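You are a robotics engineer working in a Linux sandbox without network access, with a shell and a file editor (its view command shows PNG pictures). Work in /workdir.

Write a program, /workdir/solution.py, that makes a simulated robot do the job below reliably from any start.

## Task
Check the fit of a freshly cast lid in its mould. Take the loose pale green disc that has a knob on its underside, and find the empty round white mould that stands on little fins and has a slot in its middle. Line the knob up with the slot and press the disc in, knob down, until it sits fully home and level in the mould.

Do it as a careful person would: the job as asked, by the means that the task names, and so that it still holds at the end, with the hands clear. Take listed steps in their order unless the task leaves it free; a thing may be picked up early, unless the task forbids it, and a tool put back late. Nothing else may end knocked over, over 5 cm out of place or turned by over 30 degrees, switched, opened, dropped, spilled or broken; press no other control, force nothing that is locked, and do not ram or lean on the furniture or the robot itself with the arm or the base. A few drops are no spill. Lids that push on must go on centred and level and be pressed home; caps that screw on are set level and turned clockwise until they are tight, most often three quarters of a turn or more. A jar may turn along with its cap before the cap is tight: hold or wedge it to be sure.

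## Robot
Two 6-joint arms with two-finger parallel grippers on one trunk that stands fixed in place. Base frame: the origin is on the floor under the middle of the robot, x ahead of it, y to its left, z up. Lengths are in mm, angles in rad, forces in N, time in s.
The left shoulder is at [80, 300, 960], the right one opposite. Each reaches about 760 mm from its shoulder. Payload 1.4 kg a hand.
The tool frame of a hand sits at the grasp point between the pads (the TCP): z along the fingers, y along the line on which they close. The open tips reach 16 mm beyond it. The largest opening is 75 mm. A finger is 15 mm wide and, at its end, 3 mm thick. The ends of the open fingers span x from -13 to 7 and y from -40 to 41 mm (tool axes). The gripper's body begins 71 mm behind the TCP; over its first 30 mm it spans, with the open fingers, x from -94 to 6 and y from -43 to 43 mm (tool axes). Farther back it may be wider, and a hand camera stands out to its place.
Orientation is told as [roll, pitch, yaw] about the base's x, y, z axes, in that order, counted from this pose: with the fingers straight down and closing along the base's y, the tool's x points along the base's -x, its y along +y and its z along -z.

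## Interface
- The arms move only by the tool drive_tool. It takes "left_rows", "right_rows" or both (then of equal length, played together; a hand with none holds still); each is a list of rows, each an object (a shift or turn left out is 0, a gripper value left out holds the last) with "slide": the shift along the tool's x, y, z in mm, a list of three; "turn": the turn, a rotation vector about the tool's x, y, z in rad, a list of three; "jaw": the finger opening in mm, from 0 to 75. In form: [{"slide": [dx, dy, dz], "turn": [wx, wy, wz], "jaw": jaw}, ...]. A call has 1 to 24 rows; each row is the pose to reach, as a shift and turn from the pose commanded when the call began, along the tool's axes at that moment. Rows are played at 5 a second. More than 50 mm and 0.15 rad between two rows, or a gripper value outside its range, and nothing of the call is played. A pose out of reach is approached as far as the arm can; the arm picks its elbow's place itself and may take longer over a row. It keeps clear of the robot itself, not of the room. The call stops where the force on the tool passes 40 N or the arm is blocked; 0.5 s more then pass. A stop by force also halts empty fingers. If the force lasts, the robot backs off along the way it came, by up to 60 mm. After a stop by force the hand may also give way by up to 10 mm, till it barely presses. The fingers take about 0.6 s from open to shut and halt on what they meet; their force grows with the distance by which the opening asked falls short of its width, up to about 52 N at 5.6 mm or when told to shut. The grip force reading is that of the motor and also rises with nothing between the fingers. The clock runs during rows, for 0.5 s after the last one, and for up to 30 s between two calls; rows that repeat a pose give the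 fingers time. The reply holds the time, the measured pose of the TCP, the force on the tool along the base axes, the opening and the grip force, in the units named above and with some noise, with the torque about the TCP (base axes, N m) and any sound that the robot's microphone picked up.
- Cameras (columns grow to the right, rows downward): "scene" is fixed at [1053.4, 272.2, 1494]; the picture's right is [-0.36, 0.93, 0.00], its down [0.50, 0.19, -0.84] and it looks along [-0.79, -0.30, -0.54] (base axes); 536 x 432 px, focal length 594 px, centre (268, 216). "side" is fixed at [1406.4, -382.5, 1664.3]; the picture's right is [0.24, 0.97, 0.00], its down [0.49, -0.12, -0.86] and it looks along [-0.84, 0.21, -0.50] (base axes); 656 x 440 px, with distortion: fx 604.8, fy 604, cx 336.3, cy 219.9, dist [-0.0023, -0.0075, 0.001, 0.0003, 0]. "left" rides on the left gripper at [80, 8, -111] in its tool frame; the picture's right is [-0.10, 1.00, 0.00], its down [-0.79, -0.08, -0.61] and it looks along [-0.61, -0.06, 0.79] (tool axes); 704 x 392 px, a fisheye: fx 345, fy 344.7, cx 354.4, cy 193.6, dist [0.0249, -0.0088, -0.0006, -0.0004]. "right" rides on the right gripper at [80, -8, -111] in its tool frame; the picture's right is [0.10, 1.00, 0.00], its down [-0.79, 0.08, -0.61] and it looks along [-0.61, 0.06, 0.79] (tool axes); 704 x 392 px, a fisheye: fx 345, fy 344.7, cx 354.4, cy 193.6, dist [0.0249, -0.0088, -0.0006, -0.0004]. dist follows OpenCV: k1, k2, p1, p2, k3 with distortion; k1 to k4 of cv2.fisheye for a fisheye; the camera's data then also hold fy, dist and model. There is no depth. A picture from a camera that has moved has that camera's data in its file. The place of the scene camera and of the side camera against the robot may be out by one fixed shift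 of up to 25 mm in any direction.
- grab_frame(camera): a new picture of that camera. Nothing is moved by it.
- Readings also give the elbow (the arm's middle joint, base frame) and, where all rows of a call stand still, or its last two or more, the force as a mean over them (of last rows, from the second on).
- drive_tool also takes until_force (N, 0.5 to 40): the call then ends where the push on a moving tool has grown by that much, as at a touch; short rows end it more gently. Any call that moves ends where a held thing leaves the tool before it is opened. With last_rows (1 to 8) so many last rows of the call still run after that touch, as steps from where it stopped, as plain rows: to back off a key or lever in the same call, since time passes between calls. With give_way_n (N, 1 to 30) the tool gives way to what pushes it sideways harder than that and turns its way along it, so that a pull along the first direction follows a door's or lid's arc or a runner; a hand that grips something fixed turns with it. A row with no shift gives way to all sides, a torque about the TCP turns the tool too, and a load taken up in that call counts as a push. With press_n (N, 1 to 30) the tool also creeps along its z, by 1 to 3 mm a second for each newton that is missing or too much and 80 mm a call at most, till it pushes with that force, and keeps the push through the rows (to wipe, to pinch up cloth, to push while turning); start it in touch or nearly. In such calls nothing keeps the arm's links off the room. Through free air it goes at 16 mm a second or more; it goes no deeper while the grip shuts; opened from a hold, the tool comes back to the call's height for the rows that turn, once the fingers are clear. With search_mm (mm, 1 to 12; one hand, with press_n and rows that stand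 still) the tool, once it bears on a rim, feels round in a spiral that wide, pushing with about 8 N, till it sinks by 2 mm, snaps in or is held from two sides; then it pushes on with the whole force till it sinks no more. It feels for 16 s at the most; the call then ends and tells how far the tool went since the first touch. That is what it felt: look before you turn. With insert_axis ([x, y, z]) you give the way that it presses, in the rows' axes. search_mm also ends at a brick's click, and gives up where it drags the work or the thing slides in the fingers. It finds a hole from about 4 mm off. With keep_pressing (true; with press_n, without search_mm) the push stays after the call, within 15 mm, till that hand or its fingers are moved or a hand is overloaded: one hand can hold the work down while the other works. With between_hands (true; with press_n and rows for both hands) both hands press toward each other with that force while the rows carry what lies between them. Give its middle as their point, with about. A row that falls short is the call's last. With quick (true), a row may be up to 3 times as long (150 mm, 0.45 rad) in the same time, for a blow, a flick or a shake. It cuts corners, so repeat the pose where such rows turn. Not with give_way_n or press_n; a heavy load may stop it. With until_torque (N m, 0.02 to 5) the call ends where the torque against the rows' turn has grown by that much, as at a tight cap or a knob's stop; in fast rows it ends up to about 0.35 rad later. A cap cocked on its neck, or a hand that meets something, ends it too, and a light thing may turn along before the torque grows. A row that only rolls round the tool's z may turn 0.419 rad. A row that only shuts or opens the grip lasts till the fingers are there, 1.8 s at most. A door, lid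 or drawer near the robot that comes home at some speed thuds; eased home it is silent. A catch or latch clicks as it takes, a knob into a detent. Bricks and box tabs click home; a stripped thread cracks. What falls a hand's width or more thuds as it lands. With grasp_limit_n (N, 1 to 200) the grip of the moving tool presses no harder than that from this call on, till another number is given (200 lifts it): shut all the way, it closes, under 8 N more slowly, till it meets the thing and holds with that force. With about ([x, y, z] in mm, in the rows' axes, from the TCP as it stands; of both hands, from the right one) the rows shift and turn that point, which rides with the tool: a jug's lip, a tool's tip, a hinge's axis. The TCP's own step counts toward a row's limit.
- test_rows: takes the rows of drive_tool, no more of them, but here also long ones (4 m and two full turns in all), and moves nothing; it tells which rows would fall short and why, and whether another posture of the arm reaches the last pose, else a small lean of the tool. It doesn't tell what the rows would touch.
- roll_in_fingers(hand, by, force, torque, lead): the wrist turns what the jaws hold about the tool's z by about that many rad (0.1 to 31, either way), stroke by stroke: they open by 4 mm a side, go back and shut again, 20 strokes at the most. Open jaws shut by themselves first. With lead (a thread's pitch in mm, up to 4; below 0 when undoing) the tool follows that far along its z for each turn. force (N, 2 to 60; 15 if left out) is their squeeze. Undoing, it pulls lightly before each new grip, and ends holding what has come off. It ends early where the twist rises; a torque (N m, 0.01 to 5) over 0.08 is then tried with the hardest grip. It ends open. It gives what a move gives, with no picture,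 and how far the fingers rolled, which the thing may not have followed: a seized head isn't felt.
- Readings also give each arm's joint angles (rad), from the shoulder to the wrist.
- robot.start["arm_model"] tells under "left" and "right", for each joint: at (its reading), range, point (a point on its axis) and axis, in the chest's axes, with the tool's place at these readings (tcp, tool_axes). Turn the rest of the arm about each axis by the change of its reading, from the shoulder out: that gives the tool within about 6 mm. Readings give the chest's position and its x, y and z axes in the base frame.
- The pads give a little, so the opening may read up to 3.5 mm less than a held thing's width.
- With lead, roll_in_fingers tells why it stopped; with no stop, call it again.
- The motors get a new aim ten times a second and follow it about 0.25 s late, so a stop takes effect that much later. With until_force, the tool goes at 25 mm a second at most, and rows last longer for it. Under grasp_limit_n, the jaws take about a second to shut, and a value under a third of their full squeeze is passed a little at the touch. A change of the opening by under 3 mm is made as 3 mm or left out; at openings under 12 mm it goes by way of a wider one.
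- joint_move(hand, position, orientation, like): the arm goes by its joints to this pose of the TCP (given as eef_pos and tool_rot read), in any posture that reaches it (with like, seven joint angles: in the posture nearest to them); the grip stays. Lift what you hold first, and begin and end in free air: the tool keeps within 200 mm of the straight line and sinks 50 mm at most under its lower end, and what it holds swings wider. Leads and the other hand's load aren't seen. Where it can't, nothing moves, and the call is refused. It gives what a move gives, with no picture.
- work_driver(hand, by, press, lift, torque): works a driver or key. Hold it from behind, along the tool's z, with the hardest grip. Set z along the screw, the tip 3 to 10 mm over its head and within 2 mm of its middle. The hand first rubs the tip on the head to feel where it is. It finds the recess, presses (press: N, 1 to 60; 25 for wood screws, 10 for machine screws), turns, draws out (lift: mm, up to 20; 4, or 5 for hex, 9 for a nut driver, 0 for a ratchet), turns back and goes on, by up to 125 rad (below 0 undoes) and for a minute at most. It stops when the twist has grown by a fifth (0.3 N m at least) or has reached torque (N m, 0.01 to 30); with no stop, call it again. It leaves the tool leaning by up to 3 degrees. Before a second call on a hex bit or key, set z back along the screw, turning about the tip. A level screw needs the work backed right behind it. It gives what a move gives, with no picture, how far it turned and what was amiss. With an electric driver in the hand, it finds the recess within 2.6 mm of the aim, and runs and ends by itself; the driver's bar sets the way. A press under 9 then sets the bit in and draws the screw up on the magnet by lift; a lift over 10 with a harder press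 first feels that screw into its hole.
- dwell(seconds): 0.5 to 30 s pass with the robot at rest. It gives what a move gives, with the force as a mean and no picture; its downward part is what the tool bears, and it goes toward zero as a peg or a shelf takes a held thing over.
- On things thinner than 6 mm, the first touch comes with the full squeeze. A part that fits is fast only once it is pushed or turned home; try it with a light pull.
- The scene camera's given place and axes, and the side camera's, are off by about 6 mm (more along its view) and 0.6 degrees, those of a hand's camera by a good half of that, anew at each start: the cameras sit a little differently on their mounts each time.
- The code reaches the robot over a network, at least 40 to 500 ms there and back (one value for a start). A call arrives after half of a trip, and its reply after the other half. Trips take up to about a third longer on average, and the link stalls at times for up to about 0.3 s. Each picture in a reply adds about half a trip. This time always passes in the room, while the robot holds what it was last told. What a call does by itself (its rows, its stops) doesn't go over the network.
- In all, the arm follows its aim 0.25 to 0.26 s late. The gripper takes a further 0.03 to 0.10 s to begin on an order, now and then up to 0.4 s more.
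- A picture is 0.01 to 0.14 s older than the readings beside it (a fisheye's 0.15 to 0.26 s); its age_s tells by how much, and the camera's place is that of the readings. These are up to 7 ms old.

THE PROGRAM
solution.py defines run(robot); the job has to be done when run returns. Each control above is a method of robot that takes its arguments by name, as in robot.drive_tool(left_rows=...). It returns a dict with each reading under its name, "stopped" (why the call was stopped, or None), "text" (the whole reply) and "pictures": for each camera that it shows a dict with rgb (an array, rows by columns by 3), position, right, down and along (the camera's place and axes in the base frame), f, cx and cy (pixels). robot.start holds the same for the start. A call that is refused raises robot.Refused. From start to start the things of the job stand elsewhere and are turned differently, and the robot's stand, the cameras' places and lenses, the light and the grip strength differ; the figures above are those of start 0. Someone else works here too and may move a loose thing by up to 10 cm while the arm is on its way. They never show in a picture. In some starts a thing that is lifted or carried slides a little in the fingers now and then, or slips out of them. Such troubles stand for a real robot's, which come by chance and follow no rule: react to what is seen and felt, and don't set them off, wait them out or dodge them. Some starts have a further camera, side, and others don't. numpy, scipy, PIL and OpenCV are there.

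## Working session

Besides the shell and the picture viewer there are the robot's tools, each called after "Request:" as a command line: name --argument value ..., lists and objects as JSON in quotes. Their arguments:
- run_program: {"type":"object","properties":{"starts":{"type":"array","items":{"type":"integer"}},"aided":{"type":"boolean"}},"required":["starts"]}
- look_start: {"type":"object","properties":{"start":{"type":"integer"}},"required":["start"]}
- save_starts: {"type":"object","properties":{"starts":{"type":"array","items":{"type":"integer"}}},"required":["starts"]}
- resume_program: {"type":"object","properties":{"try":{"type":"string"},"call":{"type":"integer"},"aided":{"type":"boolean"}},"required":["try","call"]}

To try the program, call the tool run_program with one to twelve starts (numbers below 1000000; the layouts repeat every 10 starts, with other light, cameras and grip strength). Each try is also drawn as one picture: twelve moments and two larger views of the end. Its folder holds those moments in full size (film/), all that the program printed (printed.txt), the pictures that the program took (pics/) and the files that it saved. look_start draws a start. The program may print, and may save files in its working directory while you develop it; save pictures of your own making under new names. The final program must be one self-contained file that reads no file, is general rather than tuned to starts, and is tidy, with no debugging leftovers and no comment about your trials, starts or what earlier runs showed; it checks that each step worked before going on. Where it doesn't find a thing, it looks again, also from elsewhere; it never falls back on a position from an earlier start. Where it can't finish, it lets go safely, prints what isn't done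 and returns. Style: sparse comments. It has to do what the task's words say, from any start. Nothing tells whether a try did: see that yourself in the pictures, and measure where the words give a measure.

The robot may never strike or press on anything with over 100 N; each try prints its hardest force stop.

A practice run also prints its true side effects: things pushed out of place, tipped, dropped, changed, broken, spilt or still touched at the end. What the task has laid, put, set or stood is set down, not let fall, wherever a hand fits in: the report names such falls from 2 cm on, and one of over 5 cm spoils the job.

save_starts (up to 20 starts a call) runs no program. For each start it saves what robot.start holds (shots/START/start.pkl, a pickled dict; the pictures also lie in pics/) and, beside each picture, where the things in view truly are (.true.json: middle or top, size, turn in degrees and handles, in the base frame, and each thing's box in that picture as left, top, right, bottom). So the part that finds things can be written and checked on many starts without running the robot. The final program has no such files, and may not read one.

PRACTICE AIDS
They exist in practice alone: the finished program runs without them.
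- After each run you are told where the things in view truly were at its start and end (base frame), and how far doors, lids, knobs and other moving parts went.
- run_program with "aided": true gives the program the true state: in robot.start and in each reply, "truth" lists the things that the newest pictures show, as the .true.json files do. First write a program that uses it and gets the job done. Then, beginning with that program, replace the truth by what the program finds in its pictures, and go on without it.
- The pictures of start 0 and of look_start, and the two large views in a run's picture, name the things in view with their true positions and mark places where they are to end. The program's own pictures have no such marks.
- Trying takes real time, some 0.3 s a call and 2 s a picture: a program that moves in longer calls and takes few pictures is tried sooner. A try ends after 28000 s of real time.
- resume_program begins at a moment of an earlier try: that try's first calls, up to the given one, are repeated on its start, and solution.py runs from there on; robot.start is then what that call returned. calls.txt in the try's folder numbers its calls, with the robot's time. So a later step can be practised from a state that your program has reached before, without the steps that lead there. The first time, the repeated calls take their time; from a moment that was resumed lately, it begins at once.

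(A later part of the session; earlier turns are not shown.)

```bash
cd /workdir && cat src/c_world.py src/d_sight.py
```

```text
class Setback(Exception):
    """A step didn't work; the job is taken up again from a fresh look."""


class Estimate:
    """Kalman filter over each arm's joint errors (a fixed and a wandering part), the bench height and the things."""
    BENCH, MOULD, DISC = 24, slice(25, 28), slice(28, 31)
    WANDER, PLAY = deg(0.4), deg(0.08)

    def __init__(self):
        arm = [deg(1.5)] + [deg(2.8)] * 5 + [self.WANDER] * 6
        self.x, self.P = np.zeros(31), np.diag(np.array(arm * 2 + [6] + [30, 30, 1] * 2, float) ** 2)
        self.x[self.BENCH] = BENCH_GUESS

    def reset(self, part, value, spread):
        self.x[part], self.P[part], self.P[:, part] = value, 0, 0
        self.P[part, part] = np.diag(np.square(spread))

    def moved(self, first, way):
        part, keep = slice(first + 6, first + 12), math.exp(-way / 1.5)
        self.x[part] *= keep
        self.P[part] *= keep
        self.P[:, part] *= keep
        self.P[part, part] += np.eye(6) * (self.WANDER ** 2 * (1 - keep ** 2) + self.PLAY ** 2 * min(1, way / 0.01))

    def linearise(self, seen):
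        T = seen(self.x)
        return T, np.column_stack([diff(T, seen(self.x + e * 1e-3)) * 1e3 for e in np.eye(len(self.x))])

    def predict(self, seen):
        T, J = self.linearise(seen)
        return T, J @ self.P @ J.T

    def update(self, seen, T, noise):
        before = self.x
        for _ in range(3):
            G, J = self.linearise(seen)
            gain = self.P @ J.T @ inv(J @ self.P @ J.T + noise)
            self.x = before + gain @ (diff(G, T) + J @ (self.x - before))
        self.P = self.P - gain @ J @ self.P
        self.P = (self.P + self.P.T) / 2


class Arm:
    """Takes true tool poses and drives the joints to them, pushing through their friction."""
    FRICTION = np.array([4, 12, 12, 12, 8, 7]) * 1e-3
    STIFFNESS = np.array([80, 80, 80, 13, 13, 13]) * 1e3

    def __init__(self, robot, side, estimate):
        self.robot, self.side, self.estimate = robot, side, estimate
        self.first, self.sign = (0, 1) if side == "left" else (12, -1)
        self.base = np.round(robot.start["chest position"], -1) + [60, 300 * self.sign, 0]
        self.q, self.parked = None, False
        self.read(robot.start)
        self.aim, self.lag = self.q, np.array([self.FRICTION, -self.FRICTION])
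        picture = robot.grab_frame(camera=side)["pictures"][side]
        self.mount, self.mount_score = inv(forward(self.q, self.base)) @ View(picture).given, 0.0
        self.view(picture)

    def read(self, reply):
        """The tool's pose and the joint angles are both read coarsely; together they are finer."""
        roll, pitch, yaw = reply[self.side + "_tool_rot"]
        q = inverse(pose(reply[self.side + "_eef_pos"], rot(Z * yaw) @ rot(Y * pitch) @ rot(X * roll) @ DOWN), self.base)[0]
        a = reply[self.side + "_joint angles"]
        gap = np.array([-self.sign * a[0], a[1], a[3], a[4], self.sign * (a[5] - math.pi / 2), self.sign * a[6]]) - q
        if abs(gap).max() < 0.03:
            J = np.column_stack([diff(forward(q, self.base), forward(q + e * 1e-3, self.base)) * 1e3 for e in np.eye(6)])
            q = q + np.linalg.solve(J.T @ stiffness(0.2, 1e-3) @ J * 6e-4 ** 2 + np.eye(6), gap)
        if self.q is not None:
            self.estimate.moved(self.first, norm(q - self.q))
        self.q, self.jaw, self.reply = q, reply[self.side + "_gripper_width"], reply

    def view(self, picture=None):
        """A picture of the hand's camera. The open fingers in it tell how the camera sits on its mount."""
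        view = View(picture or self.robot.grab_frame(camera=self.side)["pictures"][self.side])
        if self.jaw > OPEN - 1 and self.mount_score < 0.88:
            fit = view.refine(finger_model(self.jaw), inv(self.mount), stiffness(7, 0.005), (12, 8, 5, 3, 2, 1.2, 0.7))
            if fit.score > max(0.55, self.mount_score):
                self.mount, self.mount_score = inv(fit.T), fit.score
        view.mask_hand(self.mount, self.jaw)
        return view

    def errors(self, x=None):
        x = self.estimate.x if x is None else x
        return x[self.first:self.first + 6] + x[self.first + 6:self.first + 12]

    def pose_at(self, q, x=None):
        return forward(q + self.errors(x), self.base)

    def tool(self):
        return self.pose_at(self.q)

    def camera(self, x=None):
        return self.pose_at(self.q, x) @ self.mount

    def solve(self, T):
        q, beyond = inverse(T, self.base)
        q = q - self.errors()
        return q, joint_room(q) - beyond

    def room(self, T):
        return self.solve(T)[1]

    def joints(self, T):
        q, room = self.solve(T)
        if room < 0:
            raise Setback("a pose is out of the %s arm's reach" % self.side)
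        return q

    def azimuth(self, p):
        return math.atan2(p[1] - self.base[1], p[0] - self.base[0])

    def distance(self, p):
        return norm(p[:2] - self.base[:2])

    def jacobian(self, q, point):
        return np.column_stack([apply(self.pose_at(q + e * 1e-3), point) - apply(self.pose_at(q), point) for e in np.eye(6)]) * 1e3

    def divide(self, knots, pace, angle):
        path = []
        for a, b in zip(knots, knots[1:]):
            d = diff(forward(a, self.base), forward(b, self.base))
            path += list(np.linspace(a, b, 1 + math.ceil(max(norm(d[:3]) / pace, norm(d[3:]) / angle, 0.01)))[1:])
        return path

    def send(self, aims, jaw=None):
        aims = self.divide([self.aim] + aims, 45, 0.135)
        for i in range(0, len(aims), 24):
            start, rows = forward(self.aim, self.base), []
            for q in aims[i:i + 24]:
                d = diff(start, forward(q, self.base))
                rows.append({"slide": d[:3].tolist(), "turn": d[3:].tolist(), **({} if jaw is None else {"jaw": jaw})})
            self.read(self.robot.drive_tool(**{self.side + "_rows": rows}))
            self.aim, self.parked, stopped = q, False, self.reply["stopped"]
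            if stopped:
                self.settle()
                raise Setback("the %s arm was stopped: %s" % (self.side, stopped))

    def settle(self):
        """Bring the arm's command to where the arm is."""
        reply, self.aim = self.reply, self.q
        self.read(self.robot.joint_move(hand=self.side, position=list(reply[self.side + "_eef_pos"]),
                                        orientation=list(reply[self.side + "_tool_rot"]),
                                        like=list(reply[self.side + "_joint angles"])))

    def follow(self, knots, pace=30.0, jaw=None, free=True):
        """Pass through the joint angles at pace mm a row. In free air, what is left short tunes the push."""
        path = self.divide([self.q] + list(knots), pace, min(0.1, pace / 200))
        marks, n = np.vstack([self.q, path]), len(path)
        ways = [np.sign(d) * (abs(d) > 1.5e-3) for d in (marks[min(i + 3, n)] - marks[max(i - 2, 0)] for i in range(n))]
        rest = np.clip(self.lag.mean(0), -self.FRICTION / 3, self.FRICTION / 3)
        aims = [q + np.select([way > 0, way < 0], list(self.lag), rest) for q, way in zip(path, ways)]
        self.send(aims + aims[-1:] * 2 + [path[-1] + rest], jaw)
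        short = path[-1] - self.q
        note('moved', self.side, n, np.round(short * 1e3), 'jaw', self.jaw)
        if free and abs(short).max() > 0.06:
            self.settle()
            raise Setback("the %s arm fell short of its goal" % self.side)
        if free:
            share = 0.15 * abs(ways[-1]) + 0.35 * np.clip([ways[-1], -ways[-1]], 0, 1)
            self.lag = np.clip(self.lag + share * np.clip(short, -0.008, 0.008), -2.5 * self.FRICTION, 2.5 * self.FRICTION)

    def go(self, goal, pace=8.0, **options):
        """A straight line to the goal."""
        here, end = self.tool(), self.joints(goal)
        d = diff(here, goal)
        n = math.ceil(norm(d[:3]) / max(pace, 15) + 0.01)
        q, room = self.solve(np.array([here @ twist(d * i / n) for i in range(1, n + 1)]))
        self.follow(list(q[:-1][room[:-1] > 0]) + [end], pace, **options)

    def trim(self, point, shift, free=True):
        """Shift a point by the wrist alone, which is far finer than the whole arm. Given x and y only, z is left open."""
        J = self.jacobian(self.q, apply(inv(self.tool()), point))[:len(shift), 3:5]
        self.follow([self.q + np.r_[0, 0, 0, np.linalg.lstsq(J, shift, rcond=0.1)[0], 0]], 4, free=free)

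    def lift(self, height, pace=8.0, free=False):
        """Up or down by the shoulder alone, which needs no room to reach."""
        self.follow([self.q + SHOULDER * height / self.jacobian(self.q, FINGERTIP)[2, 1]], pace, free=free)

    def push(self, poses, forces):
        """Pass through the poses, aiming so far beyond each that the soft joints bear on the fingertips with its force."""
        aims = []
        for T, force in zip(poses, forces):
            q = self.joints(T)
            give = self.jacobian(q, FINGERTIP).T @ force / self.STIFFNESS
            aims.append(q + self.lag.mean(0) + give + np.clip(give / 2, -self.FRICTION / 2, self.FRICTION / 2))
        self.send(aims)

    def fingers(self, jaw):
        self.send([self.aim] * 4, jaw)


SPINS = np.arange(60) * math.pi / 60
GRIP = np.array([1.5, 0, 9.5])
KNOB_TIP = -Z * (DISC_T + KNOB_DEEP)
FACE = np.vstack([RING[::4] * 12, RING[::2] * 27])
# Ways for the disc to rest, as tilt and height of its top's middle above the bench.
UPRIGHT = (0.0, -KNOB_TIP[2])
TIPPED_OVER = (TIPPED, DISC_R * math.sin(TIPPED) + DISC_T * math.cos(TIPPED))
IN_MOULD = [(deg(tilt), MOULD_H + height) for tilt, height in ((0, 0), (4.5, 2), (0, 10), (12, 7), (0, 21.5), (22, 14), (34, 19))]


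def resting(x, y, side, tilt, z):
    return pose([x, y, z], rot(tilt * np.cross(Z, heading(side))))


def best_fit(view, model, guesses, reach, prior, keep=4, anchor=None):
    slid = sorted((view.slide(model, T, reach) for T in guesses), key=lambda s: -s[0])[:keep]
    starts = [view.slide(model, T, 8)[1] for _, T in slid] + ([] if anchor is None else [anchor])
    return max((view.refine(model, T, prior, guess=anchor) for T in starts), key=lambda fit: fit.mass)


def best_turn(view, model, fit, angles, prior):
    fits = [view.refine(model, fit.T @ turn(Z * a), prior, (2, 1.3, 0.9, 0.6)) for a in angles]
    return max(fits + [fit], key=lambda f: f.mass)


def knob_votes(view, T):
    """Evidence for each of SPINS as the knob's direction in the plate's frame T."""
    prior = stiffness(1.5, [0.02, 0.02, 1e-4])
    return np.array([view.evidence(knob_model, view.refine(disc_model, T @ turn(Z * a), prior, (1.2, 0.7)).T) for a in SPINS])


def peak(votes):
    i = int(votes.argmax())
    left, mid, right = votes.take([i - 1, i, i + 1], mode="wrap")
    return SPINS[i] + SPINS[1] * 0.5 * (left - right) / min(left - 2 * mid + right, -1e-6)


def pale_green(view, T):
    """Whether the plate at T has the casting's colour. An overexposed picture has little colour left to tell."""
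    green, rgb = view.sample(view.green, apply(T, FACE)), view.sample(view.rgb, apply(T, FACE))
    return len(green) > 20 and (0.045 if np.median(rgb[:, 1]) < 250 else -0.01) < np.median(green) < 0.25


def dark_slot(view, T):
    slot = view.sample(view.light, apply(T, segment([-11, 0, -RECESS_D], [11, 0, -RECESS_D], 12)[0]))
    floor = view.sample(view.light, apply(T, RING * 22 - Z * RECESS_D))
    return len(slot) > 5 and len(floor) > 30 and np.median(slot) < 0.87 * np.percentile(floor, 20)


class Scene:
    """Where the mould and the disc are."""

    def __init__(self, robot):
        self.robot, self.estimate, self.random = robot, Estimate(), np.random.default_rng(0)
        self.arms = [Arm(robot, side, self.estimate) for side in ("left", "right")]
        self.rest, self.votes, self.held = UPRIGHT, np.zeros(len(SPINS)), None

    def bench(self):
        return self.estimate.x[Estimate.BENCH]

    def mould(self, x=None):
        x = self.estimate.x if x is None else x
        px, py, yaw = x[Estimate.MOULD]
        return pose([px, py, x[Estimate.BENCH] + MOULD_H], rot(Z * yaw))

    def plate(self, x=None):
        x = self.estimate.x if x is None else x
        return resting(*x[Estimate.DISC], self.rest[0], x[Estimate.BENCH] + self.rest[1])

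    def disc(self):
        return self.plate() @ turn(Z * peak(self.votes))

    def knob_known(self):
        return self.votes.max() - np.roll(self.votes, -self.votes.argmax())[5:-4].max() > 5

    def to_mould(self, p):
        return norm(p[:2] - self.mould()[:2, 3])

    def within_reach(self, p):
        return p[0] > 280 and min(arm.distance(p) for arm in self.arms) < 830

    def fixed_views(self):
        names = [name for name in ("scene", "side") if name in self.robot.start["pictures"]]
        return [View(self.robot.grab_frame(camera=name)["pictures"][name]) for name in names]

    def guess_mould(self, M, spread):
        self.estimate.reset(Estimate.MOULD, [*M[:2, 3], math.atan2(M[1, 0], M[0, 0])], [spread, spread, spread / 150])

    def guess_disc(self, D, spread):
        if self.to_mould(D[:3, 3]) < 75:
            self.rest = (slope(D), D[2, 3] - self.bench())
        else:
            self.rest = UPRIGHT if slope(D) < TIPPED / 2 else TIPPED_OVER
        self.estimate.reset(Estimate.DISC, [*D[:2, 3], low_side(D)], [spread, spread, 0.2])
        self.votes = np.zeros(len(SPINS))

    def search_mould(self, view, camera):
        """Scores and poses of what fits the mould around a dark slot."""
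        around = cv2.morphologyEx(view.light, cv2.MORPH_CLOSE, np.ones((15, 15)))
        view.solids, found = {}, []
        for p in view.patches((view.light < 0.85 * around) & (around > 0.7), camera, self.bench() + MOULD_H, 8, 45):
            if self.within_reach(p):
                guesses = [inv(camera) @ pose(p, rot(Z * a)) for a in SPINS[::6]]
                fit = best_fit(view, mould_model, guesses, 10, stiffness(8, [0.03, 0.03, 0.2]), 2)
                if fit.score > 0.4 and dark_slot(view, fit.T):
                    found.append((fit.score, camera @ fit.T))
        return found

    def search_disc(self, view, camera, near, radius):
        """Scores and poses of the pale green patches that fit the disc and aren't set in another mould."""
        view.solids, found = {in_mould: inv(camera) @ self.mould()}, []
        eye, prior = camera[:3, 3], stiffness(8, 0.02 + 0.05 * view.fisheye)
        mask = (view.green > 0.04) & (view.green < 0.25) & (view.light > 0.35)
        for p in view.patches(mask, camera, self.bench() + UPRIGHT[1], 30, 110):
            if not self.within_reach(p) or norm(p[:2] - near[:2]) > radius:
                continue

            def on_ray(height):
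                return eye + (p - eye) * (self.bench() + height - eye[2]) / (p[2] - eye[2])

            rests = [UPRIGHT, TIPPED_OVER] + IN_MOULD * int(self.to_mould(on_ray(MOULD_H + 8)) < 70)
            guesses = [inv(camera) @ resting(*on_ray(height)[:2], side, tilt, self.bench() + height)
                       for tilt, height in rests for side in (2 * SPINS[::5] if tilt else [0])]
            fit = best_fit(view, plate_model, guesses, 14 + 16 * view.fisheye, prior, 5)
            D = camera @ fit.T
            level = best_fit(view, plate_model, guesses[:1], 14, prior)
            surround = view.refine(surround_model, level.T, stiffness(1.5, 0.02), (2, 1.3, 0.9, 0.6)).score
            note('patch', p, 'score', fit.score, 'tilt', math.degrees(slope(D)), 'z', D[2, 3], 'ring', surround, pale_green(view, fit.T), T=fit.T, model='plate_model')
            if fit.score > 0.38 and pale_green(view, fit.T) and (surround < 0.48 or len(rests) > 2):
                found.append((fit.score - 0.1 * slope(D) - norm(p[:2] - near[:2]) / 4000, D))
        return found

    def track(self, arm, view, where, model):
        """Look for a thing where it is expected and learn from what is seen. Returns its fit, or None."""
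        def seen(x):
            return inv(arm.camera(x)) @ where(x)

        G, spread = self.estimate.predict(seen)
        if G[2, 3] < 30:
            return None
        spread = spread + inv(stiffness(0.5, 0.007))
        pixels = math.sqrt(np.trace(spread[:3, :3])) * view.f[0] / norm(G[:3, 3])
        samples = self.random.multivariate_normal(np.zeros(6), spread, int(min(60, 2 * pixels)))
        guesses = [G] + [G @ twist(s) for s in samples]
        fit = best_fit(view, model, guesses, 10 + 2.5 * pixels, inv(4 * spread), 4 if pixels > 6 else 1, G)
        if model is mould_model:
            steps = min(15, 1 + int(math.sqrt(spread[5, 5]) / deg(1.2)))
            fit = best_turn(view, model, fit, deg(3 if steps < 15 else 6) * np.arange(-steps, steps + 1), stiffness(5, 0.04))
        noise = inv(fit.info + stiffness(100, 1)) + inv(stiffness(0.15, [0.006, 0.006, 0.006 if model is mould_model else 10]))
        miss = diff(G, fit.T)
        odd = miss @ inv(spread + noise) @ miss
        note(model.__name__, 'score', fit.score, 'seen', fit.seen, 'px', pixels, 'odd', odd, miss * [1, 1, 1, 57, 57, 57], T=fit.T, model=model.__name__)
        if fit.score < (0.42 if pixels > 8 else 0.35) or fit.seen < 0.3 or odd > 40:
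            return None
        if model is plate_model and not pale_green(view, fit.T):
            note('not green')
            return None
        self.estimate.update(seen, fit.T, noise)
        return fit

    def see_mould(self, arm, view):
        view.solids = {}
        if self.held is not None:
            view.solids = {in_disc: inv(arm.mount) @ self.held}
        elif self.to_mould(self.plate()[:3, 3]) < 75:
            view.solids = {in_disc: inv(arm.camera()) @ self.disc()}
        return self.track(arm, view, self.mould, mould_model)

    def see_disc(self, arm, view):
        view.solids = {in_mould: inv(arm.camera()) @ self.mould()}
        fit = self.track(arm, view, self.plate, plate_model)
        if fit:
            G = inv(arm.camera()) @ self.plate()
            self.votes += knob_votes(view, fit.T @ turn(-Z * diff(G, fit.T)[5]))
            note('spin', math.degrees(math.atan2(*self.disc()[1::-1, 0])) % 180, self.votes.max(), self.knob_known())
        return fit

    def see_held(self, arm, view):
        """Fit the disc between the fingers, trying farther afield if it has slid."""
        view.solids = {in_mould: inv(arm.camera()) @ self.mould()}
        G = inv(arm.mount) @ self.held
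        for spread, tries, enough in ((0.3, 2, 0.52), (1, 12, 0.45), (2.5, 40, 0.38)):
            slides = self.random.normal(size=(tries, 6)) * [2, 0.5, 2, 0.04, 0.08, 0.04] * spread
            starts = [G] + [inv(arm.mount) @ pose(GRIP) @ twist(s) @ pose(-GRIP) @ self.held for s in slides]
            prior = stiffness(4 * spread, np.array([0.08, 0.08, 0.04]) * spread)
            fit = max((view.refine(disc_model, T, prior, (5, 3, 2, 1.3, 0.9, 0.6), G) for T in starts), key=lambda f: f.mass)
            note('held', spread, fit.score, fit.seen, diff(G, fit.T) * [1, 1, 1, 57, 57, 57], T=fit.T, model='disc_model')
            if fit.score > enough:
                self.held = arm.mount @ fit.T
                return fit
        return None

    def see_seated(self, arm, view):
        """The pose, in the mould's frame, of a disc that lies in it; None if none is seen there."""
        self.rest = IN_MOULD[1]
        self.estimate.reset(Estimate.DISC, [*self.mould()[:2, 3], 0], [2, 2, 0.2])
        mould = self.see_mould(arm, view)
        if not mould:
            return None
        view.solids, prior = {in_mould: mould.T}, stiffness([1.2, 1.2, 3], 0.08)
        guesses = [mould.T @ resting(0, 0, side, tilt, height - MOULD_H)
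                   for tilt, height in IN_MOULD[:4] for side in (2 * SPINS[::6] if tilt else [0])]
        fit = max((view.refine(plate_model, T, prior) for T in guesses), key=lambda f: f.mass)
        D = inv(mould.T) @ fit.T
        # Distance is the least sure part of the fit; the recess fixes it.
        ray = unit(D[:3, 3] - inv(mould.T)[:3, 3])
        D[:3, 3] -= ray * np.clip(D[:2, 3] @ ray[:2] / (ray[:2] @ ray[:2]), -4, 4)
        note('seated', fit.score, fit.seen, D[:3, 3], math.degrees(slope(D)), math.degrees(low_side(self.mould() @ D)), T=fit.T, model='plate_model')
        if fit.score < 0.42 or not pale_green(view, fit.T):
            return None
        self.guess_disc(self.mould() @ D, 2)
        return D
```

```bash
cd /workdir && cat src/e_job.py src/dev.py; cat sm.py ov.py ed.py
```

```text
SQUEEZE, PINCH, HOVER, CAMERA_R = 62.0, 32.0, 27.0, 20.0
TURNS, TILTS = np.radians(np.arange(0, 360, 5)), np.radians(np.arange(-6, 59, 4))
# Tool poses in the disc's frame that grip it across its rim, by turn and tilt.
GRASPS = np.array([[pose(-Z * DISC_T / 2, leaning(a, t)) @ pose(-GRIP) for t in TILTS] for a in TURNS])


def hand_points(jaw):
    """Balls that stand for the hand, as rows of middle and radius."""
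    edges = np.vstack([FINGER[1:], segment(FINGER[3], FINGER[4], 4)[0], segment(FINGER[4], FINGER[5], 3)[0]])
    half = np.vstack([edges + Y * jaw / 2, [[8, 43, -71], [-94, 43, -71], [11, 72, -60], [8, 0, -71]]])
    camera = [[80, 0, -111, CAMERA_R], [50, 0, -115, 12]]
    return np.vstack([np.pad(np.vstack([half, half * [1, -1, 1]]), ((0, 0), (0, 1))), camera])


class Job(Scene):
    def __init__(self, robot):
        super().__init__(robot)
        self.arm, self.mould_sure, self.drawn, self.pressed = self.arms[0], False, False, False
        self.last_seen, self.mould_place, self.spots = None, None, []

    # Moving about

    def clearance(self, T, jaw=OPEN, loads=False):
        """The least gap between the hand and the bench or mould; with loads, the disc counts too."""
        balls, things = hand_points(jaw), [(self.mould(), MOULD_R, 0)]
        if loads and self.held is not None:
            balls = np.vstack([balls, np.pad(apply(self.held, np.vstack([RING[::10] * DISC_R - Z * DISC_T, KNOB_TIP])), ((0, 0), (0, 1)))])
        elif loads and self.last_seen is not None:
            things.append((self.plate(), DISC_R, DISC_R * math.sin(self.rest[0])))
        P = balls[:, :3] @ np.swapaxes(T[..., :3, :3], -1, -2) + T[..., None, :3, 3]
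        gap = P[..., 2] - self.bench()
        for M, radius, top in things:
            gap = np.minimum(gap, np.maximum(norm(P[..., :2] - M[:2, 3], axis=-1) - radius, P[..., 2] - M[2, 3] - top))
        return (gap - balls[:, 3]).min(-1)

    def travel(self, arm, goal, jaw=None):
        """Go to the goal in joint space, raising the shoulder where the way isn't clear."""
        end, margin, up = arm.joints(goal), 16 if self.held is None else 9, -0.004 * SHOULDER
        path = np.linspace(arm.q, end, 2 + int(abs(end - arm.q).max() / 0.04))
        lifts = np.array([next((k for k in range(80) if self.clearance(arm.pose_at(q + k * up), arm.jaw, True) > margin), 80) for q in path])
        lifts = [lifts[max(i - 2, 0):i + 3].max() for i in range(len(path))]
        arm.follow([q + k * up for q, k in zip(path, lifts)] + [end], 30, jaw)

    def park(self, arm):
        if not arm.parked:
            goal = pose(arm.base + [210, 0, 75], leaning(0, deg(15)))
            self.travel(arm, goal) if arm.tool()[0, 3] > goal[0, 3] + 120 else arm.go(goal, 25)
            arm.parked = True

    def use(self, arm):
        if arm is not self.arm:
            self.park(self.arm)
        self.arm = arm
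        return arm

    def nearest(self, p):
        return min(self.arms, key=lambda arm: arm.distance(p))

    def survey(self, arm, p, far, elevation, aside=0.0):
        """Take a picture of p from about that distance, elevation and side."""
        poses, costs = [], []
        for more in range(0, 400, 25):
            for higher in range(-18, 40, 6):
                for share in (1, 0.5, 0):
                    a, e = arm.azimuth(p) + aside * share, deg(max(12, elevation + higher))
                    eye = p + (far + more) * (Z * math.sin(e) - heading(a) * math.cos(e))
                    poses.append(pose(eye, leaning(a, deg(69) - e)) @ pose(-arm.mount[:3, 3]))
                    costs.append(more / 40 + abs(higher) / 7 + abs(aside) * (1 - share) * 4)
        poses = np.array(poses)
        fine = (arm.room(poses) > 8) & (self.clearance(poses, OPEN, True) > 14)
        if not fine.any():
            raise Setback("no place to look from")
        self.travel(arm, poses[np.where(fine, costs, np.inf).argmin()], OPEN if self.held is None else None)
        return arm.view()

    def all_views(self, widely):
        """Pictures of the bench with their cameras' poses: the fixed ones, or a sweep of both hands."""
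        if not widely:
            for arm in self.arms:
                self.park(arm)
            yield from ((view, view.given) for view in self.fixed_views())
            return
        for arm in self.arms:
            for azimuth in (0.4, -0.1, -0.6):
                p = arm.base * [1, 1, 0] + 560 * heading(azimuth * np.sign(arm.base[1])) + Z * self.bench()
                yield self.survey(self.use(arm), p, 380, 38), arm.camera()

    # Finding things

    def check_mould(self, arm):
        for far, elevation, aside in ((260, 36, 0), (210, 28, 0.4), (260, 36, -0.4)):
            view = self.survey(arm, self.mould()[:3, 3], far, elevation, aside)
            if not self.see_mould(arm, view):
                found = self.search_mould(view, arm.camera())
                if not found:
                    continue
                self.guess_mould(max(found, key=lambda f: f[0])[1], 15)
                if not self.see_mould(arm, view):
                    continue
            return True
        return False

    def find_mould(self):
        if self.mould_place is not None and self.check_mould(self.arm):
            return
        for widely in (False, True):
            found = [f for view, camera in self.all_views(widely) for f in self.search_mould(view, camera)]
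            for _, M in sorted(found, key=lambda f: -f[0])[:3]:
                self.guess_mould(M, 20)
                if self.check_mould(self.use(self.nearest(M[:3, 3]))):
                    return
        raise Setback("the mould isn't to be seen")

    def check_disc(self, arm):
        """Look at the disc from several sides, till its place and the knob's direction are known."""
        hits = misses = 0
        for far, elevation, aside in [(280, 36, 0), (200, 17, 0.5), (200, 17, -0.5), (200, 22, 0), (230, 15, 0.9), (230, 15, -0.9)]:
            view = self.survey(arm, self.plate()[:3, 3], far, elevation, aside)
            self.see_mould(arm, view)
            if not (hits and self.see_disc(arm, view)):
                if hits:
                    view = self.survey(arm, self.plate()[:3, 3], 320, 40)
                found, hits = self.search_disc(view, arm.camera(), self.plate()[:3, 3], 170), 0
                if found:
                    self.guess_disc(max(found, key=lambda f: f[0])[1], 12)
                if not (found and self.see_disc(arm, view)):
                    misses += 1
                    if misses > 1:
                        return False
                    continue
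            hits += 1
            if hits > 2 and (self.knob_known() or self.rest != UPRIGHT):
                break
        return hits > 1

    def find_disc(self):
        if self.last_seen is None or not self.check_disc(self.use(self.nearest(self.last_seen))):
            near = self.mould()[:3, 3] if self.last_seen is None else self.last_seen
            if not any(self.try_sightings(widely, near) for widely in (False, True)):
                raise Setback("the disc isn't to be seen")
        self.last_seen = self.plate()[:3, 3]

    def try_sightings(self, widely, near):
        found = [f for view, camera in self.all_views(widely) for f in self.search_disc(view, camera, near, 700)]
        for _, D in sorted(found, key=lambda f: -f[0])[:3]:
            self.guess_disc(D, 20)
            if self.check_disc(self.use(self.nearest(D[:3, 3]))):
                return True
        return False

    def find_spots(self):
        """Bare places on the bench, level with the nearer of the two things, where the disc can be stood."""
        disc, mould, views = self.plate()[:3, 3], self.mould()[:3, 3], self.fixed_views()

        def bare(p):
            P = p + np.vstack([RING[::6] * r for r in (15, 35, 55)])
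            P = P[norm((P - disc)[:, :2], axis=1) > 80]
            shades = [view.sample(view.light, apply(inv(view.given), P)) for view in views]
            return not len(P) or any(len(s) > 0.8 * len(P) and s.min() > 0.7 and np.ptp(s) < 0.2 for s in shades)

        row = [np.array([min(disc[0], mould[0]), y, self.bench()]) for y in np.arange(-330, 331, 30)]
        self.spots = [p for p in row if bare(p)] + [disc]
        note('spots', [int(p[1]) for p in self.spots], row[0][0])

    # Choosing grasps. A margin below zero rules a pose out.

    def margin(self, arm, T):
        return np.minimum(arm.room(T) - 3, 4 * (self.clearance(T) - 1))

    def pick_margin(self, arm, T):
        margins = [self.margin(arm, T), self.margin(arm, backed(T, 25)), self.margin(arm, backed(T, 55)), arm.room(raised(T, 10)) - 3]
        return np.minimum(np.min(margins, 0), 15)

    def insert_margin(self, arm, G, flip):
        T = self.mould() @ turn(Z * flip) @ G
        tilt = np.degrees(np.arccos(-G[..., 2, 2])) * np.sign(-G[..., 2, 0])
        q, room = arm.solve(raised(T, 34))
        margin = np.minimum(np.minimum(room, arm.room(raised(T, 9))) - 5, 4 * (self.clearance(raised(T, 17)) - 3))
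        margin = np.minimum(np.minimum(margin, 2 * (tilt - 31)), 20)
        return np.where(margin > 0, margin * (1 - 0.015 * abs(tilt - 43) - 0.15 * abs(q[..., 4])), margin)

    def insert_margins(self, arm, G):
        return np.maximum(self.insert_margin(arm, G, 0), self.insert_margin(arm, G, math.pi))

    def stands(self):
        """Places to stand the disc on, and for each turn and place how well a new grasp leads into the mould."""
        places = [p for p in self.spots if self.to_mould(p) > 115]
        S = np.array([pose([p[0], p[1], self.bench() + UPRIGHT[1]]) for p in places])
        if not places:
            raise Setback("no place to stand the disc")
        margins = {arm: self.pick_margin(arm, S[:, None, None] @ GRASPS) for arm in self.arms}
        worth = []
        for arm in self.arms:
            onward = self.insert_margins(arm, GRASPS) - 2 * (arm is not self.arm)
            worth.append([np.where(m > 0, onward + 0.5 * m, m - 500).max((1, 2))
                          for m in (np.roll(margins[arm], -k, 1) for k in range(len(TURNS)))])
        return S, margins, np.max(worth, 0)

    def choose_grasp(self):
        """The arm and grasp that lead into the mould best, at once or by way of standing the disc up anew."""
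        _, margins, worth = self.stands()
        options = []
        for arm in self.arms:
            here = self.pick_margin(arm, self.disc() @ GRASPS)
            direct = self.insert_margins(arm, GRASPS) if self.knob_known() else -1
            stand = np.max([np.where(m > 0, np.minimum(worth[k], 20)[:, None, None] + 0.3 * m, -1e4).max(0)
                            for k in range(len(TURNS)) for m in [np.roll(margins[arm], -k, 1)]], 0)
            upright = 0.1 * np.degrees(abs(TILTS - deg(42)))
            value = np.where(direct > 3, 30 + direct, stand - upright) + 0.8 * here - 3 * (arm is not self.arm)
            value = np.where(here > 0, value, -1e5)
            i = np.unravel_index(value.argmax(), value.shape)
            note('option', arm.side, value[i], 'here', here[i], 'direct', np.broadcast_to(direct, value.shape)[i], 'stand', stand[i], np.degrees([TURNS[i[0]], TILTS[i[1]]]))
            options.append((value[i], arm, GRASPS[i]))
        value, arm, G = max(options, key=lambda option: option[0])
        return (arm, G) if value > -5e3 else (None, None)

    # The steps

    def fingertip_poses(self, arm, p, sides, tilts):
        return np.array([pose(p, leaning(arm.azimuth(p) + a, deg(t))) @ pose(-FINGERTIP) for a in sides for t in tilts])

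    def draw_mould(self):
        """Pinch the mould's wall and slide it a little nearer."""
        arm = self.use(self.nearest(self.mould()[:3, 3]))
        if not self.check_mould(arm):
            raise Setback("the mould isn't to be seen")
        M, toward = self.mould(), -heading(arm.azimuth(self.mould()[:3, 3]))
        options = []
        for side in (1, -1):
            for skew in (0, 0.15, 0.3):
                p = M[:3, 3] + rot(Z * side * (math.pi / 2 - skew - 0.15)) @ toward * (RECESS_R + MOULD_R) / 2 - 3.3 * Z
                for tilt, T in zip(range(40, 66, 2), self.fingertip_poses(arm, p, [side * 0.15], range(40, 66, 2))):
                    options.append((min(arm.room(raised(T, 16)), 14) - 10 * skew - 0.3 * tilt, inv(M) @ T))
        G = max(options, key=lambda option: option[0])[1]
        self.travel(arm, backed(raised(M @ G, 18), 20), PINCH)
        for height in (14, 5):
            self.see_mould(arm, arm.view())
            arm.go(raised(self.mould() @ G, height), 5)
        if not self.see_mould(arm, arm.view()):
            raise Setback("the mould has moved")
        arm.go(self.mould() @ G, 3, free=False)
        arm.fingers(5)
        note('pinch', arm.jaw, diff(self.mould() @ G, arm.tool()), truths())
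        self.mould_sure = False
        if arm.jaw > 8.5:
            before = arm.tool()
            arm.go(pose(42 * toward + Z) @ before, 5, free=False)
            self.guess_mould(pose(arm.tool()[:3, 3] - before[:3, 3]) @ self.mould(), 6)
            self.drawn = True
            note('drawn', truths())
        arm.fingers(PINCH)
        arm.lift(25)

    def rake_disc(self):
        """Pull a disc that can't be gripped where it lies nearer, by its near edge."""
        D = self.plate()
        arm = self.use(self.nearest(D[:3, 3]))
        toward = -heading(arm.azimuth(D[:3, 3]))
        top = D[:3, 3] + 24 * unit(toward - D[:3, 2] * (toward @ D[:3, 2]))
        on_mould = self.to_mould(top) < MOULD_R
        p = np.append(top[:2], self.bench() + 9 + MOULD_H * on_mould)
        poses = self.fingertip_poses(arm, p, [0], range(30, 64, 2))
        high = top[2] - p[2] + 14
        T = poses[np.argmax(np.minimum(arm.room(raised(poses, high)), 10))]
        self.travel(arm, raised(T, high), 0)
        arm.go(T, 4, free=False)
        pull = np.linspace(0, 10 if on_mould else 50, 12)
        arm.push([pose(toward * s) @ T for s in pull], [toward - 2 * Z] * len(pull))
        arm.lift(55)
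        note('raked', truths())

    def pick(self, arm, G):
        self.travel(arm, backed(self.disc() @ G, 55), OPEN)
        G = inv(self.plate()) @ self.disc() @ G
        for back in (20, 0, 0, 0, None):
            if not self.see_disc(arm, arm.view()):
                arm.go(backed(arm.tool(), 45))
                raise Setback("the disc has moved")
            goal = self.plate() @ G
            miss = abs(diff(goal, arm.tool())[:3])
            note('approach', back, diff(goal, arm.tool()) * [1, 1, 1, 57, 57, 57], truths())
            if back is None or (miss < [2.0, 1.6, 2.5]).all():
                break
            if miss[2] < 2.5:
                arm.trim(arm.tool()[:3, 3], goal[:3, 3] - arm.tool()[:3, 3])
            else:
                arm.go(backed(goal, back), 8 if miss[2] > 8 else 4)
        held = inv(arm.tool()) @ self.disc()
        arm.fingers(SQUEEZE)
        if not 65 < arm.jaw < 71:
            self.let_go(arm)
            raise Setback("the fingers didn't close on the disc's rim")
        self.held, self.pressed = held, False
        arm.lift(10 if self.rest == UPRIGHT else 14)
        self.watch(arm)

    def watch(self, arm):
        """Fix the held disc and the mould in one picture; tell whether the mould was seen."""
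        view = arm.view()
        self.last_seen = (arm.tool() @ self.held)[:3, 3]
        if arm.jaw < SQUEEZE + 1.5 or not self.see_held(arm, view):
            raise Setback("the disc has slipped")
        return self.see_mould(arm, view)

    def let_go(self, arm):
        arm.fingers(OPEN)
        if self.held is not None:
            D = arm.tool() @ self.held
            self.guess_disc(D, 4)
            self.last_seen, self.held = D[:3, 3], None
        arm.go(raised(backed(arm.tool(), 45), 4), free=False)

    def stand(self, arm):
        """Stand the disc on its knob, turned so that a better grasp can be had."""
        S, _, worth = self.stands()
        D = S @ np.array([turn(Z * a) for a in TURNS])[:, None]
        margin = self.pick_margin(arm, D @ inv(self.held))
        way = norm(S[:, :2, 3] - self.last_seen[:2], axis=1)
        value = np.where(margin > 0, worth + 0.5 * margin - way / 100, margin - 1e4)
        D = D[np.unravel_index(value.argmax(), value.shape)]
        note('stand', value.max(), D[:3, 3], math.degrees(math.atan2(D[1, 0], D[0, 0])))
        self.travel(arm, raised(D, 12) @ inv(self.held))
        for height in (4, -0.5):
            self.watch(arm)
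            arm.go(raised(D, height) @ inv(self.held), 3, free=height > 0)
        self.watch(arm)
        self.let_go(arm)
        note('stood', truths())

    def insert(self, arm):
        """Bring the knob over the slot by sight, lower it in and let the disc down into the recess."""
        flip = max((0, math.pi), key=lambda a: self.insert_margin(arm, inv(self.held), a))

        def slot():
            return self.mould() @ turn(Z * flip)

        def over(height):
            return raised(slot(), height) @ inv(self.held)

        def look():
            if not self.watch(arm):
                self.mould_sure = False
                raise Setback("the mould has moved")
            D = inv(slot()) @ arm.tool() @ self.held
            note('REL tip', apply(D, KNOB_TIP), np.degrees(diff(np.eye(4), D)[3:]), truths())
            return D

        def centre(D, point, across, bounds, heights, free):
            for _ in range(8):
                miss = np.array([0, across]) - apply(D, point)[:2]
                if not heights[0] < D[2, 3] < heights[1]:
                    arm.lift(np.mean(heights) - D[2, 3], 3, free)
                elif (abs(miss) > bounds).any():
                    arm.trim(apply(slot() @ D, point), slot()[:2, :2] @ miss, free)
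                else:
                    break
                D = look()
            return D

        back = heading(low_side(over(0))) * 45
        self.travel(arm, pose(-back) @ over(36))
        look()
        arm.go(over(35), 8)
        look()
        for across in (0, 0, 0.7, -0.7, 0, 1.3, -1.3):
            arm.go(over(HOVER + 1), 4)
            D = look()
            if norm(diff(np.eye(4), D)[3:]) > deg(2):
                arm.go(over(HOVER + 1), 4)
                D = look()
            D = centre(D, KNOB_TIP, across, [1.0, 0.35], (HOVER - 4, HOVER + 5), True)
            arm.lift(14 - D[2, 3], 3)
            D = look()
            if apply(D, KNOB_TIP)[2] < -RECESS_D - 2.4:
                break
            arm.lift(HOVER + 2 - D[2, 3], 4)
            look()
        else:
            raise Setback("the knob didn't find the slot")
        lowest = max(5, -apply(inv(self.held), hand_points(arm.jaw)[:-2, :3])[:, 2].min())
        D = centre(D, 0 * Z, 0, [0.6, 1.2], (lowest - 2, lowest + 4), False)
        if D[2, 3] > 17:
            raise Setback("the knob is stuck in the slot")
        self.let_go(arm)
        note('released', truths())

    def inspect(self, arm):
        for elevation, aside in ((26, 0), (32, 0.4), (32, -0.4)):
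            D = self.see_seated(arm, self.survey(arm, self.mould()[:3, 3], 195, elevation, aside))
            if D is not None:
                return D
        return None

    def press(self, arm, D):
        """Press on the disc with the shut fingers; if it sits cocked, rub it towards its low side too."""
        way = heading(low_side(self.mould() @ D)) * (slope(D) > deg(1.5))
        p = apply(self.mould(), D[:3, 3]) - 10 * way + Z * 10 * math.sin(slope(D))
        poses = self.fingertip_poses(arm, p, [0], range(24, 64, 2))
        T = poses[np.argmax(np.minimum(arm.room(raised(poses, 22)), 12))]
        self.travel(arm, raised(T, 20), 0)
        self.see_seated(arm, arm.view())
        arm.go(raised(T, 1), 4, free=False)
        rub = [0, 0, 0, 0.3, 0.6, 1, 1, 1, 0, 0, 0, 0, 0]
        down = [1, 2, 3, 3, 3, 3, 3, 3, 5, 6, 6, 3, 0]
        arm.push([pose(3 * r * way - Z * r * norm(way)) @ T for r in rub[:8]], [2.5 * r * way - f * Z for r, f in zip(rub, down[:8])])
        note('rubbed', apply(arm.tool(), FINGERTIP) - p, arm.reply[arm.side + '_wrist_force'], truths())
        T = arm.tool()
        arm.push([T] * 5, [-f * Z for f in down[8:]])
        note('pressed', apply(arm.tool(), FINGERTIP) - p, truths())
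        arm.lift(25)
        self.pressed = True

    def seat(self):
        """Press the disc home. Tells whether it is home; False if it isn't down in the mould at all."""
        arm = self.arm if self.arm.distance(self.mould()[:3, 3]) < 680 else self.use(self.nearest(self.mould()[:3, 3]))
        for _ in range(6):
            D = self.inspect(arm)
            note('INSPECT', truths())
            if D is None or D[2, 3] > 12:
                return False
            if self.pressed and D[2, 3] < 1.1 and slope(D) < deg(1.8):
                return True
            self.press(arm, D)
        raise Setback("the disc doesn't go fully home")

    def step(self):
        """Take the job one step further from wherever it stands; tell whether it is done."""
        if self.held is not None:
            if self.mould_sure and self.knob_known() and self.insert_margins(self.arm, inv(self.held)) > -2:
                self.insert(self.arm)
            else:
                self.stand(self.arm)
            return False
        if self.last_seen is not None and self.to_mould(self.last_seen) < 25 and self.seat():
            return True
        if not self.mould_sure:
            self.find_mould()
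            self.mould_sure, self.mould_place = True, self.mould()[:3, 3]
        if max(self.insert_margins(arm, GRASPS).max() for arm in self.arms) < (2 if self.drawn else 12):
            self.draw_mould()
            return False
        self.find_disc()
        if self.to_mould(self.last_seen) < 8 and self.rest[1] < MOULD_H + 8:
            return False
        if not self.spots:
            self.find_spots()
        arm, G = self.choose_grasp()
        if arm is None:
            self.rake_disc()
            return False
        if arm is not self.arm:
            if not self.check_disc(self.use(arm)):
                raise Setback("the disc has moved")
            arm, G = self.choose_grasp()
        if arm is self.arm:
            self.pick(arm, G)
        return False

    def recover(self):
        arm = self.arm
        if self.held is not None and arm.jaw < SQUEEZE + 1.5:
            arm.lift(30)
            self.let_go(arm)
        elif self.held is not None:
            arm.lift(15)

    def finish(self):
        if self.held is not None:
            self.stand(self.arm)
        for arm in self.arms:
            self.park(arm)


def run(robot):
    job, done, upset = Job(robot), False, False
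    for _ in range(30):
        try:
            if upset:
                job.recover()
            upset, done = False, job.step()
        except (Setback, robot.Refused) as setback:
            upset = True
            print("Setback:", setback)
            note('SETBACK', str(setback), truths())
        if done:
            break
    job.finish()
    print("The disc sits home and level in the mould." if done else "Not done: the disc isn't seated in the mould.")


import pickle, time
np.set_printoptions(precision=2, suppress=True, linewidth=200)
NOTES = []
def note(*a, **k):
    NOTES.append((len(Recorder.log), ' '.join(x if isinstance(x, str) else ('%.2f' % x if isinstance(x, float) else str(x)) for x in a), k))
class Recorder:
    log = []
    def __init__(s, robot):
        s.robot, s.start, s.Refused = robot, robot.start, robot.Refused
        s.log.append(('start', {}, robot.start))
    def __getattr__(s, name):
        def call(**kw):
            r = getattr(s.robot, name)(**kw); s.log.append((name, kw, r)); return r
        return call
def truth(name='knobbed disc casting'):
    for _, _, r in Recorder.log[::-1]:
        for t in r.get('truth') or []:
            if t['name'] == name: return t
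def truths():
    t, m = truth(), truth('mould knob small')
    return 'TRUTH %s %s %s | %s %s' % (t['centre'], (t['yaw'] + 90) % 180, t['tilt'], m['top'], (m['yaw'] + 90) % 180) if t and m else ''
_run = run
def run(robot):
    try: _run(Recorder(robot))
    finally:
        pickle.dump((Recorder.log, NOTES), open('log.pkl', 'wb'))
        open('notes.txt', 'w').write('\n'.join('%d %s' % n[:2] for n in NOTES) + '\n')
import sys,glob,re
pat=sys.argv[2] if len(sys.argv)>2 else 'SETBACK|option|stand |stood|pinch|drawn|raked|released|INSPECT|seated|spots'
for d in sorted(glob.glob(f'runs/{sys.argv[1]}*')):
    print('==',d)
    for l in open(d+'/notes.txt'):
        if re.search(pat,l): print(re.sub(r'\.0\b','',re.sub(r' +',' ',l.rstrip()))[:190])
import sys,pickle,glob,re
exec(''.join(open('src/'+f).read() for f in ('a_geom.py','b_vision.py','c_world.py','d_sight.py')))
def load(run):
    return pickle.load(open(glob.glob(f'runs/{run}*')[0]+'/log.pkl','rb'))
def tile(L,N,i,z=2.4,size=(640,420),draw=True):
    pic=list(L[i-1][2]['pictures'].values())[0];v=View(pic)
    F=[n for n in N if n[0]==i and 'T' in n[2]]
    c=v.project(apply(F[-1][2]['T'],np.array([0,0,-5.]))) if F else np.array([352,150.])
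    sg=-1 if v.fisheye else 1
    M=np.array([[sg*z,0,size[0]/2-sg*z*c[0]],[0,sg*z,size[1]/2-sg*z*c[1]]])
    im=cv2.warpAffine(np.asarray(pic['rgb']),M,size,flags=cv2.INTER_CUBIC)
    for n,col in zip(F if draw else [],[(255,0,0),(0,0,255),(255,160,0),(0,200,200)]):
        uv=v.outline(globals()[n[2]['model']],n[2]['T'])[1]
        for p in uv@M[:,:2].T+M[:,2]: cv2.circle(im,(int(p[0]*16),int(p[1]*16)),14,col,-1,cv2.LINE_AA,4)
    cv2.putText(im,str(i),(4,18),0,.6,(255,0,255),2);return im
def sheet(ims,cols=3,out='v/a.png'):
    ims=ims+[ims[0]*0]*(-len(ims)%cols)
    cv2.imwrite(out,np.vstack([np.hstack(ims[i:i+cols]) for i in range(0,len(ims),cols)])[...,::-1])
if __name__=='__main__':
    L,N=load(sys.argv[1]);z=float(sys.argv[2])
    sheet([tile(L,N,int(a.strip('r')),z,draw='r' not in a) for a in sys.argv[3:]],3 if len(sys.argv)>7 else 2)
def sub(f,a,b,n=1):
    f='/workdir/src/'+f;s=open(f).read()
    assert s.count(a)>=1,('missing',a[:60])
    assert n==0 or s.count(a)==n,('count',s.count(a),a[:60])
    open(f,'w').write(s.replace(a,b))
```

View /workdir/start0/pics/000_scene.png

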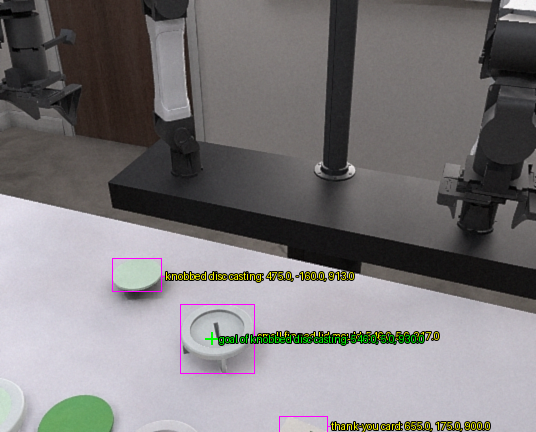

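```bash
cd /workdir && ls runs | tail -12 && python sm.py 011 'SETBACK|option|stand |stood|pinch|drawn|raked|released|spots' | head -70; ls shots; cat shots/9/pics/*scene*.true.json | head -c 2500
```

```text
008_start4
008_start8
009_start2
009_start4
009_start8
010_start0
010_start2
010_start9
011_start3
011_start5
011_start6
011_start9
== runs/011_start3
22 pinch 11.80 [-1.07 0.11 1.3 -0. -0.01 0. ] TRUTH [561, -104, 913] 56 0 | [671, 44, 930] 104
23 drawn TRUTH [561, -104, 913] 56 0 | [634, 61, 930] 106
41 spots [-210, -180, -150, -120, -90, -60, -30, 0, 120, 150, 180, 210, 240, 270, 300, 330, -111] 559.31
41 option left 51.75 here 15.00 direct 12.75 stand 23.20 [245. 54.]
41 option right 35.20 here 15.00 direct -164.19 stand 23.20 [ 0. 42.]
51 option left 54.55 here 15.00 direct 12.55 stand 24.50 [250. 54.]
51 option right 33.50 here 15.00 direct -164.65 stand 24.50 [ 0. 42.]
76 released TRUTH [634, 61, 922] 103 0 | [634, 61, 930] 106
== runs/011_start5
21 spots [-330, -300, -270, 240, 270, 300, 330, -290] 557.71
21 option left -100000.00 here -260.40 direct -120.82 stand -10000.00 [ 0. -6.]
21 option right 6.86 here 15.00 direct -168.23 stand -5.14 [220. 42.]
31 stand -2.41 [ 557.71 -290.37 925.77] 80.00
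39 stood TRUTH [557, -280, 913] 81 0 | [582, 148, 930] 68
47 option left -100000.00 here -259.64 direct -120.06 stand -10000.00 [ 0. -6.]
47 option right 8.79 here 15.00 direct -165.22 stand -3.21 [220. 42.]
61 stand -0.23 [ 557.71 -290.37 925.34] 140.00
70 stood TRUTH [556, -280, 913] 140 0 | [582, 148, 930] 68
77 option left -100000.00 here -357.06 direct -119.59 stand -10000.00 [ 0. -6.]
77 option right 9.47 here 15.00 direct -75.77 stand -2.53 [160. 42.]
87 stand 0.25 [ 557.71 -290.37 925.65] 140.00
95 stood TRUTH [557, -279, 913] 141 0 | [582, 148, 930] 68
103 option left -100000.00 here -356.07 direct -120.04 stand -10000.00 [ 0. -6.]
103 option right 9.48 here 15.00 direct -75.87 stand -2.52 [160. 42.]
113 stand 0.25 [ 557.71 -290.37 925.56] 140.00
121 stood TRUTH [557, -277, 913] 141 0 | [582, 148, 930] 68
129 option left -100000.00 here -354.92 direct -119.90 stand -10000.00 [ 0. -6.]
129 option right 9.61 here 15.00 direct -75.80 stand -2.39 [160. 42.]
139 stand 0.53 [ 557.71 -290.37 925.35] 140.00
147 stood TRUTH [556, -279, 913] 141 0 | [582, 148, 930] 68
155 option left -100000.00 here -354.33 direct -119.70 stand -10000.00 [ 0. -6.]
155 option right 9.82 here 15.00 direct -75.53 stand -2.18 [160. 42.]
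165 stand 0.74 [ 557.71 -290.37 925.36] 140.00
173 stood TRUTH [556, -279, 913] 141 0 | [582, 148, 930] 68
181 option left -100000.00 here -356.80 direct -119.88 stand -10000.00 [ 0. -6.]
181 option right 9.81 here 15.00 direct -75.51 stand -2.19 [160. 42.]
191 stand 0.63 [ 557.71 -290.37 925.3 ] 140.00
199 stood TRUTH [558, -279, 913] 141 0 | [582, 148, 930] 68
207 option left -100000.00 here -357.31 direct -120.10 stand -10000.00 [ 0. -6.]
207 option right 9.79 here 15.00 direct -75.57 stand -2.21 [160. 42.]
217 stand 0.59 [ 557.71 -290.37 925.33] 140.00
225 stood TRUTH [558, -278, 913] 141 0 | [582, 148, 930] 68
233 option left -100000.00 here -358.51 direct -120.35 stand -10000.00 [ 0. -6.]
233 option right 9.74 here 15.00 direct -75.74 stand -2.26 [160. 42.]
243 stand 0.56 [ 557.71 -290.37 925.34] 140.00
251 stood TRUTH [558, -279, 913] 141 0 | [582, 148, 930] 68
259 option left -100000.00 here -356.11 direct -120.09 stand -10000.00 [ 0. -6.]
259 option right 9.89 here 15.00 direct -75.64 stand -2.11 [160. 42.]
269 stand 0.86 [ 557.71 -290.37 925.21] 140.00
277 stood TRUTH [556, -279, 913] 141 0 | [582, 148, 930] 68
285 option left -100000.00 here -356.62 direct -119.86 stand -10000.00 [ 0. -6.]
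285 option right 9.87 here 15.00 direct -75.56 stand -2.13 [160. 42.]
295 stand 0.82 [ 557.71 -290.37 925.01] 140.00
303 stood TRUTH [556, -280, 913] 141 0 | [582, 148, 930] 68
311 option left -100000.00 here -357.18 direct -119.93 stand -10000.00 [ 0. -6.]
311 option right 9.81 here 15.00 direct -75.51 stand -2.19 [160. 42.]
321 stand 0.70 [ 557.71 -290.37 924.98] 140.00
329 stood TRUTH [556, -280, 913] 141 0 | [582, 148, 930] 68
337 option left -100000.00 here -353.88 direct -120.08 stand -10000.00 [ 0. -6.]
337 option right 9.78 here 15.00 direct -75.57 stand -2.22 [160. 42.]
347 stand 0.67 [ 557.71 -290.37 924.95] 140.00
355 stood TRUTH [558, -279, 913] 141 0 | [582, 148, 930] 68
363 option left -100000.00 here -358.06 direct -120.00 stand -10000.00 [ 0. -6.]
363 option right 9.85 here 15.00 direct -75.54 stand -2.15 [160. 42.]
373 stand 0.82 [ 557.71 -290.37 924.99] 140.00
381 stood TRUTH [556, -276, 913] 141 0 | [582, 148, 930] 68
389 option left -100000.00 here -351.76 direct -120.10 stand -10000.00 [ 0. -6.]
389 option right 9.78 here 15.00 direct -75.57 stand -2.22 [160. 42.]
399 stand 0.64 [ 557.71 -290.37 925.01] 140.00
0
1
10
11
12
13
14
15
16
17
18
19
2
3
4
5
6
7
8
9
{"time_s": 0.0, "things": [{"name": "knobbed disc casting", "centre": [553.0, -107.0, 913.0], "size": [69.0, 69.0, 26.0], "yaw": 77.0, "tilt": 0, "foot_top_z": [900.0, 926.0], "box": [253, 159, 288, 185]}, {"name": "mould knob small", "top": [728.0, 65.0, 930.0], "size": [49.0, 49.0], "yaw": 82.0}, {"name": "finishing drawer", "centre": [703.0, -390.0, 775.0], "handles": [[486.0, -390.0, 790.0]], "moves": "slides", "axis": [-1.0, 0.0, 0.0], "now": 0.0, "shut_open": [0.0, 360.0], "box": [279, 101, 379, 238]}, {"name": "mould drawer", "centre": [703.0, 190.0, 775.0], "handles": [[486.0, 190.0, 790.0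]], "moves": "slides", "axis": [-1.0, 0.0, 0.0], "now": 0.0, "shut_open": [0.0, 360.0], "box": [127, 231, 280, 432]}, {"name": "ink pad", "centre": [799.0, 305.0, 907.0], "size": [110.0, 72.0, 14.0], "yaw": -90.0, "tilt": 0, "foot_top_z": [900.0, 914.0], "box": [0, 238, 68, 303]}, {"name": "small finned lid mould", "centre": [728.0, 65.0, 917.0], "size": [96.0, 96.0, 35.0], "yaw": 82.0, "tilt": 0, "foot_top_z": [900.0, 935.0], "box": [122, 172, 173, 215]}, {"name": "thank-you card", "centre": [805.0, 175.0, 900.0], "size": [100.0, 65.0, 0.0], "yaw": -96.0, "tilt": 0, "foot_top_z": [900.0, 900.0], "box": [50, 199, 114, 246]}]}
```

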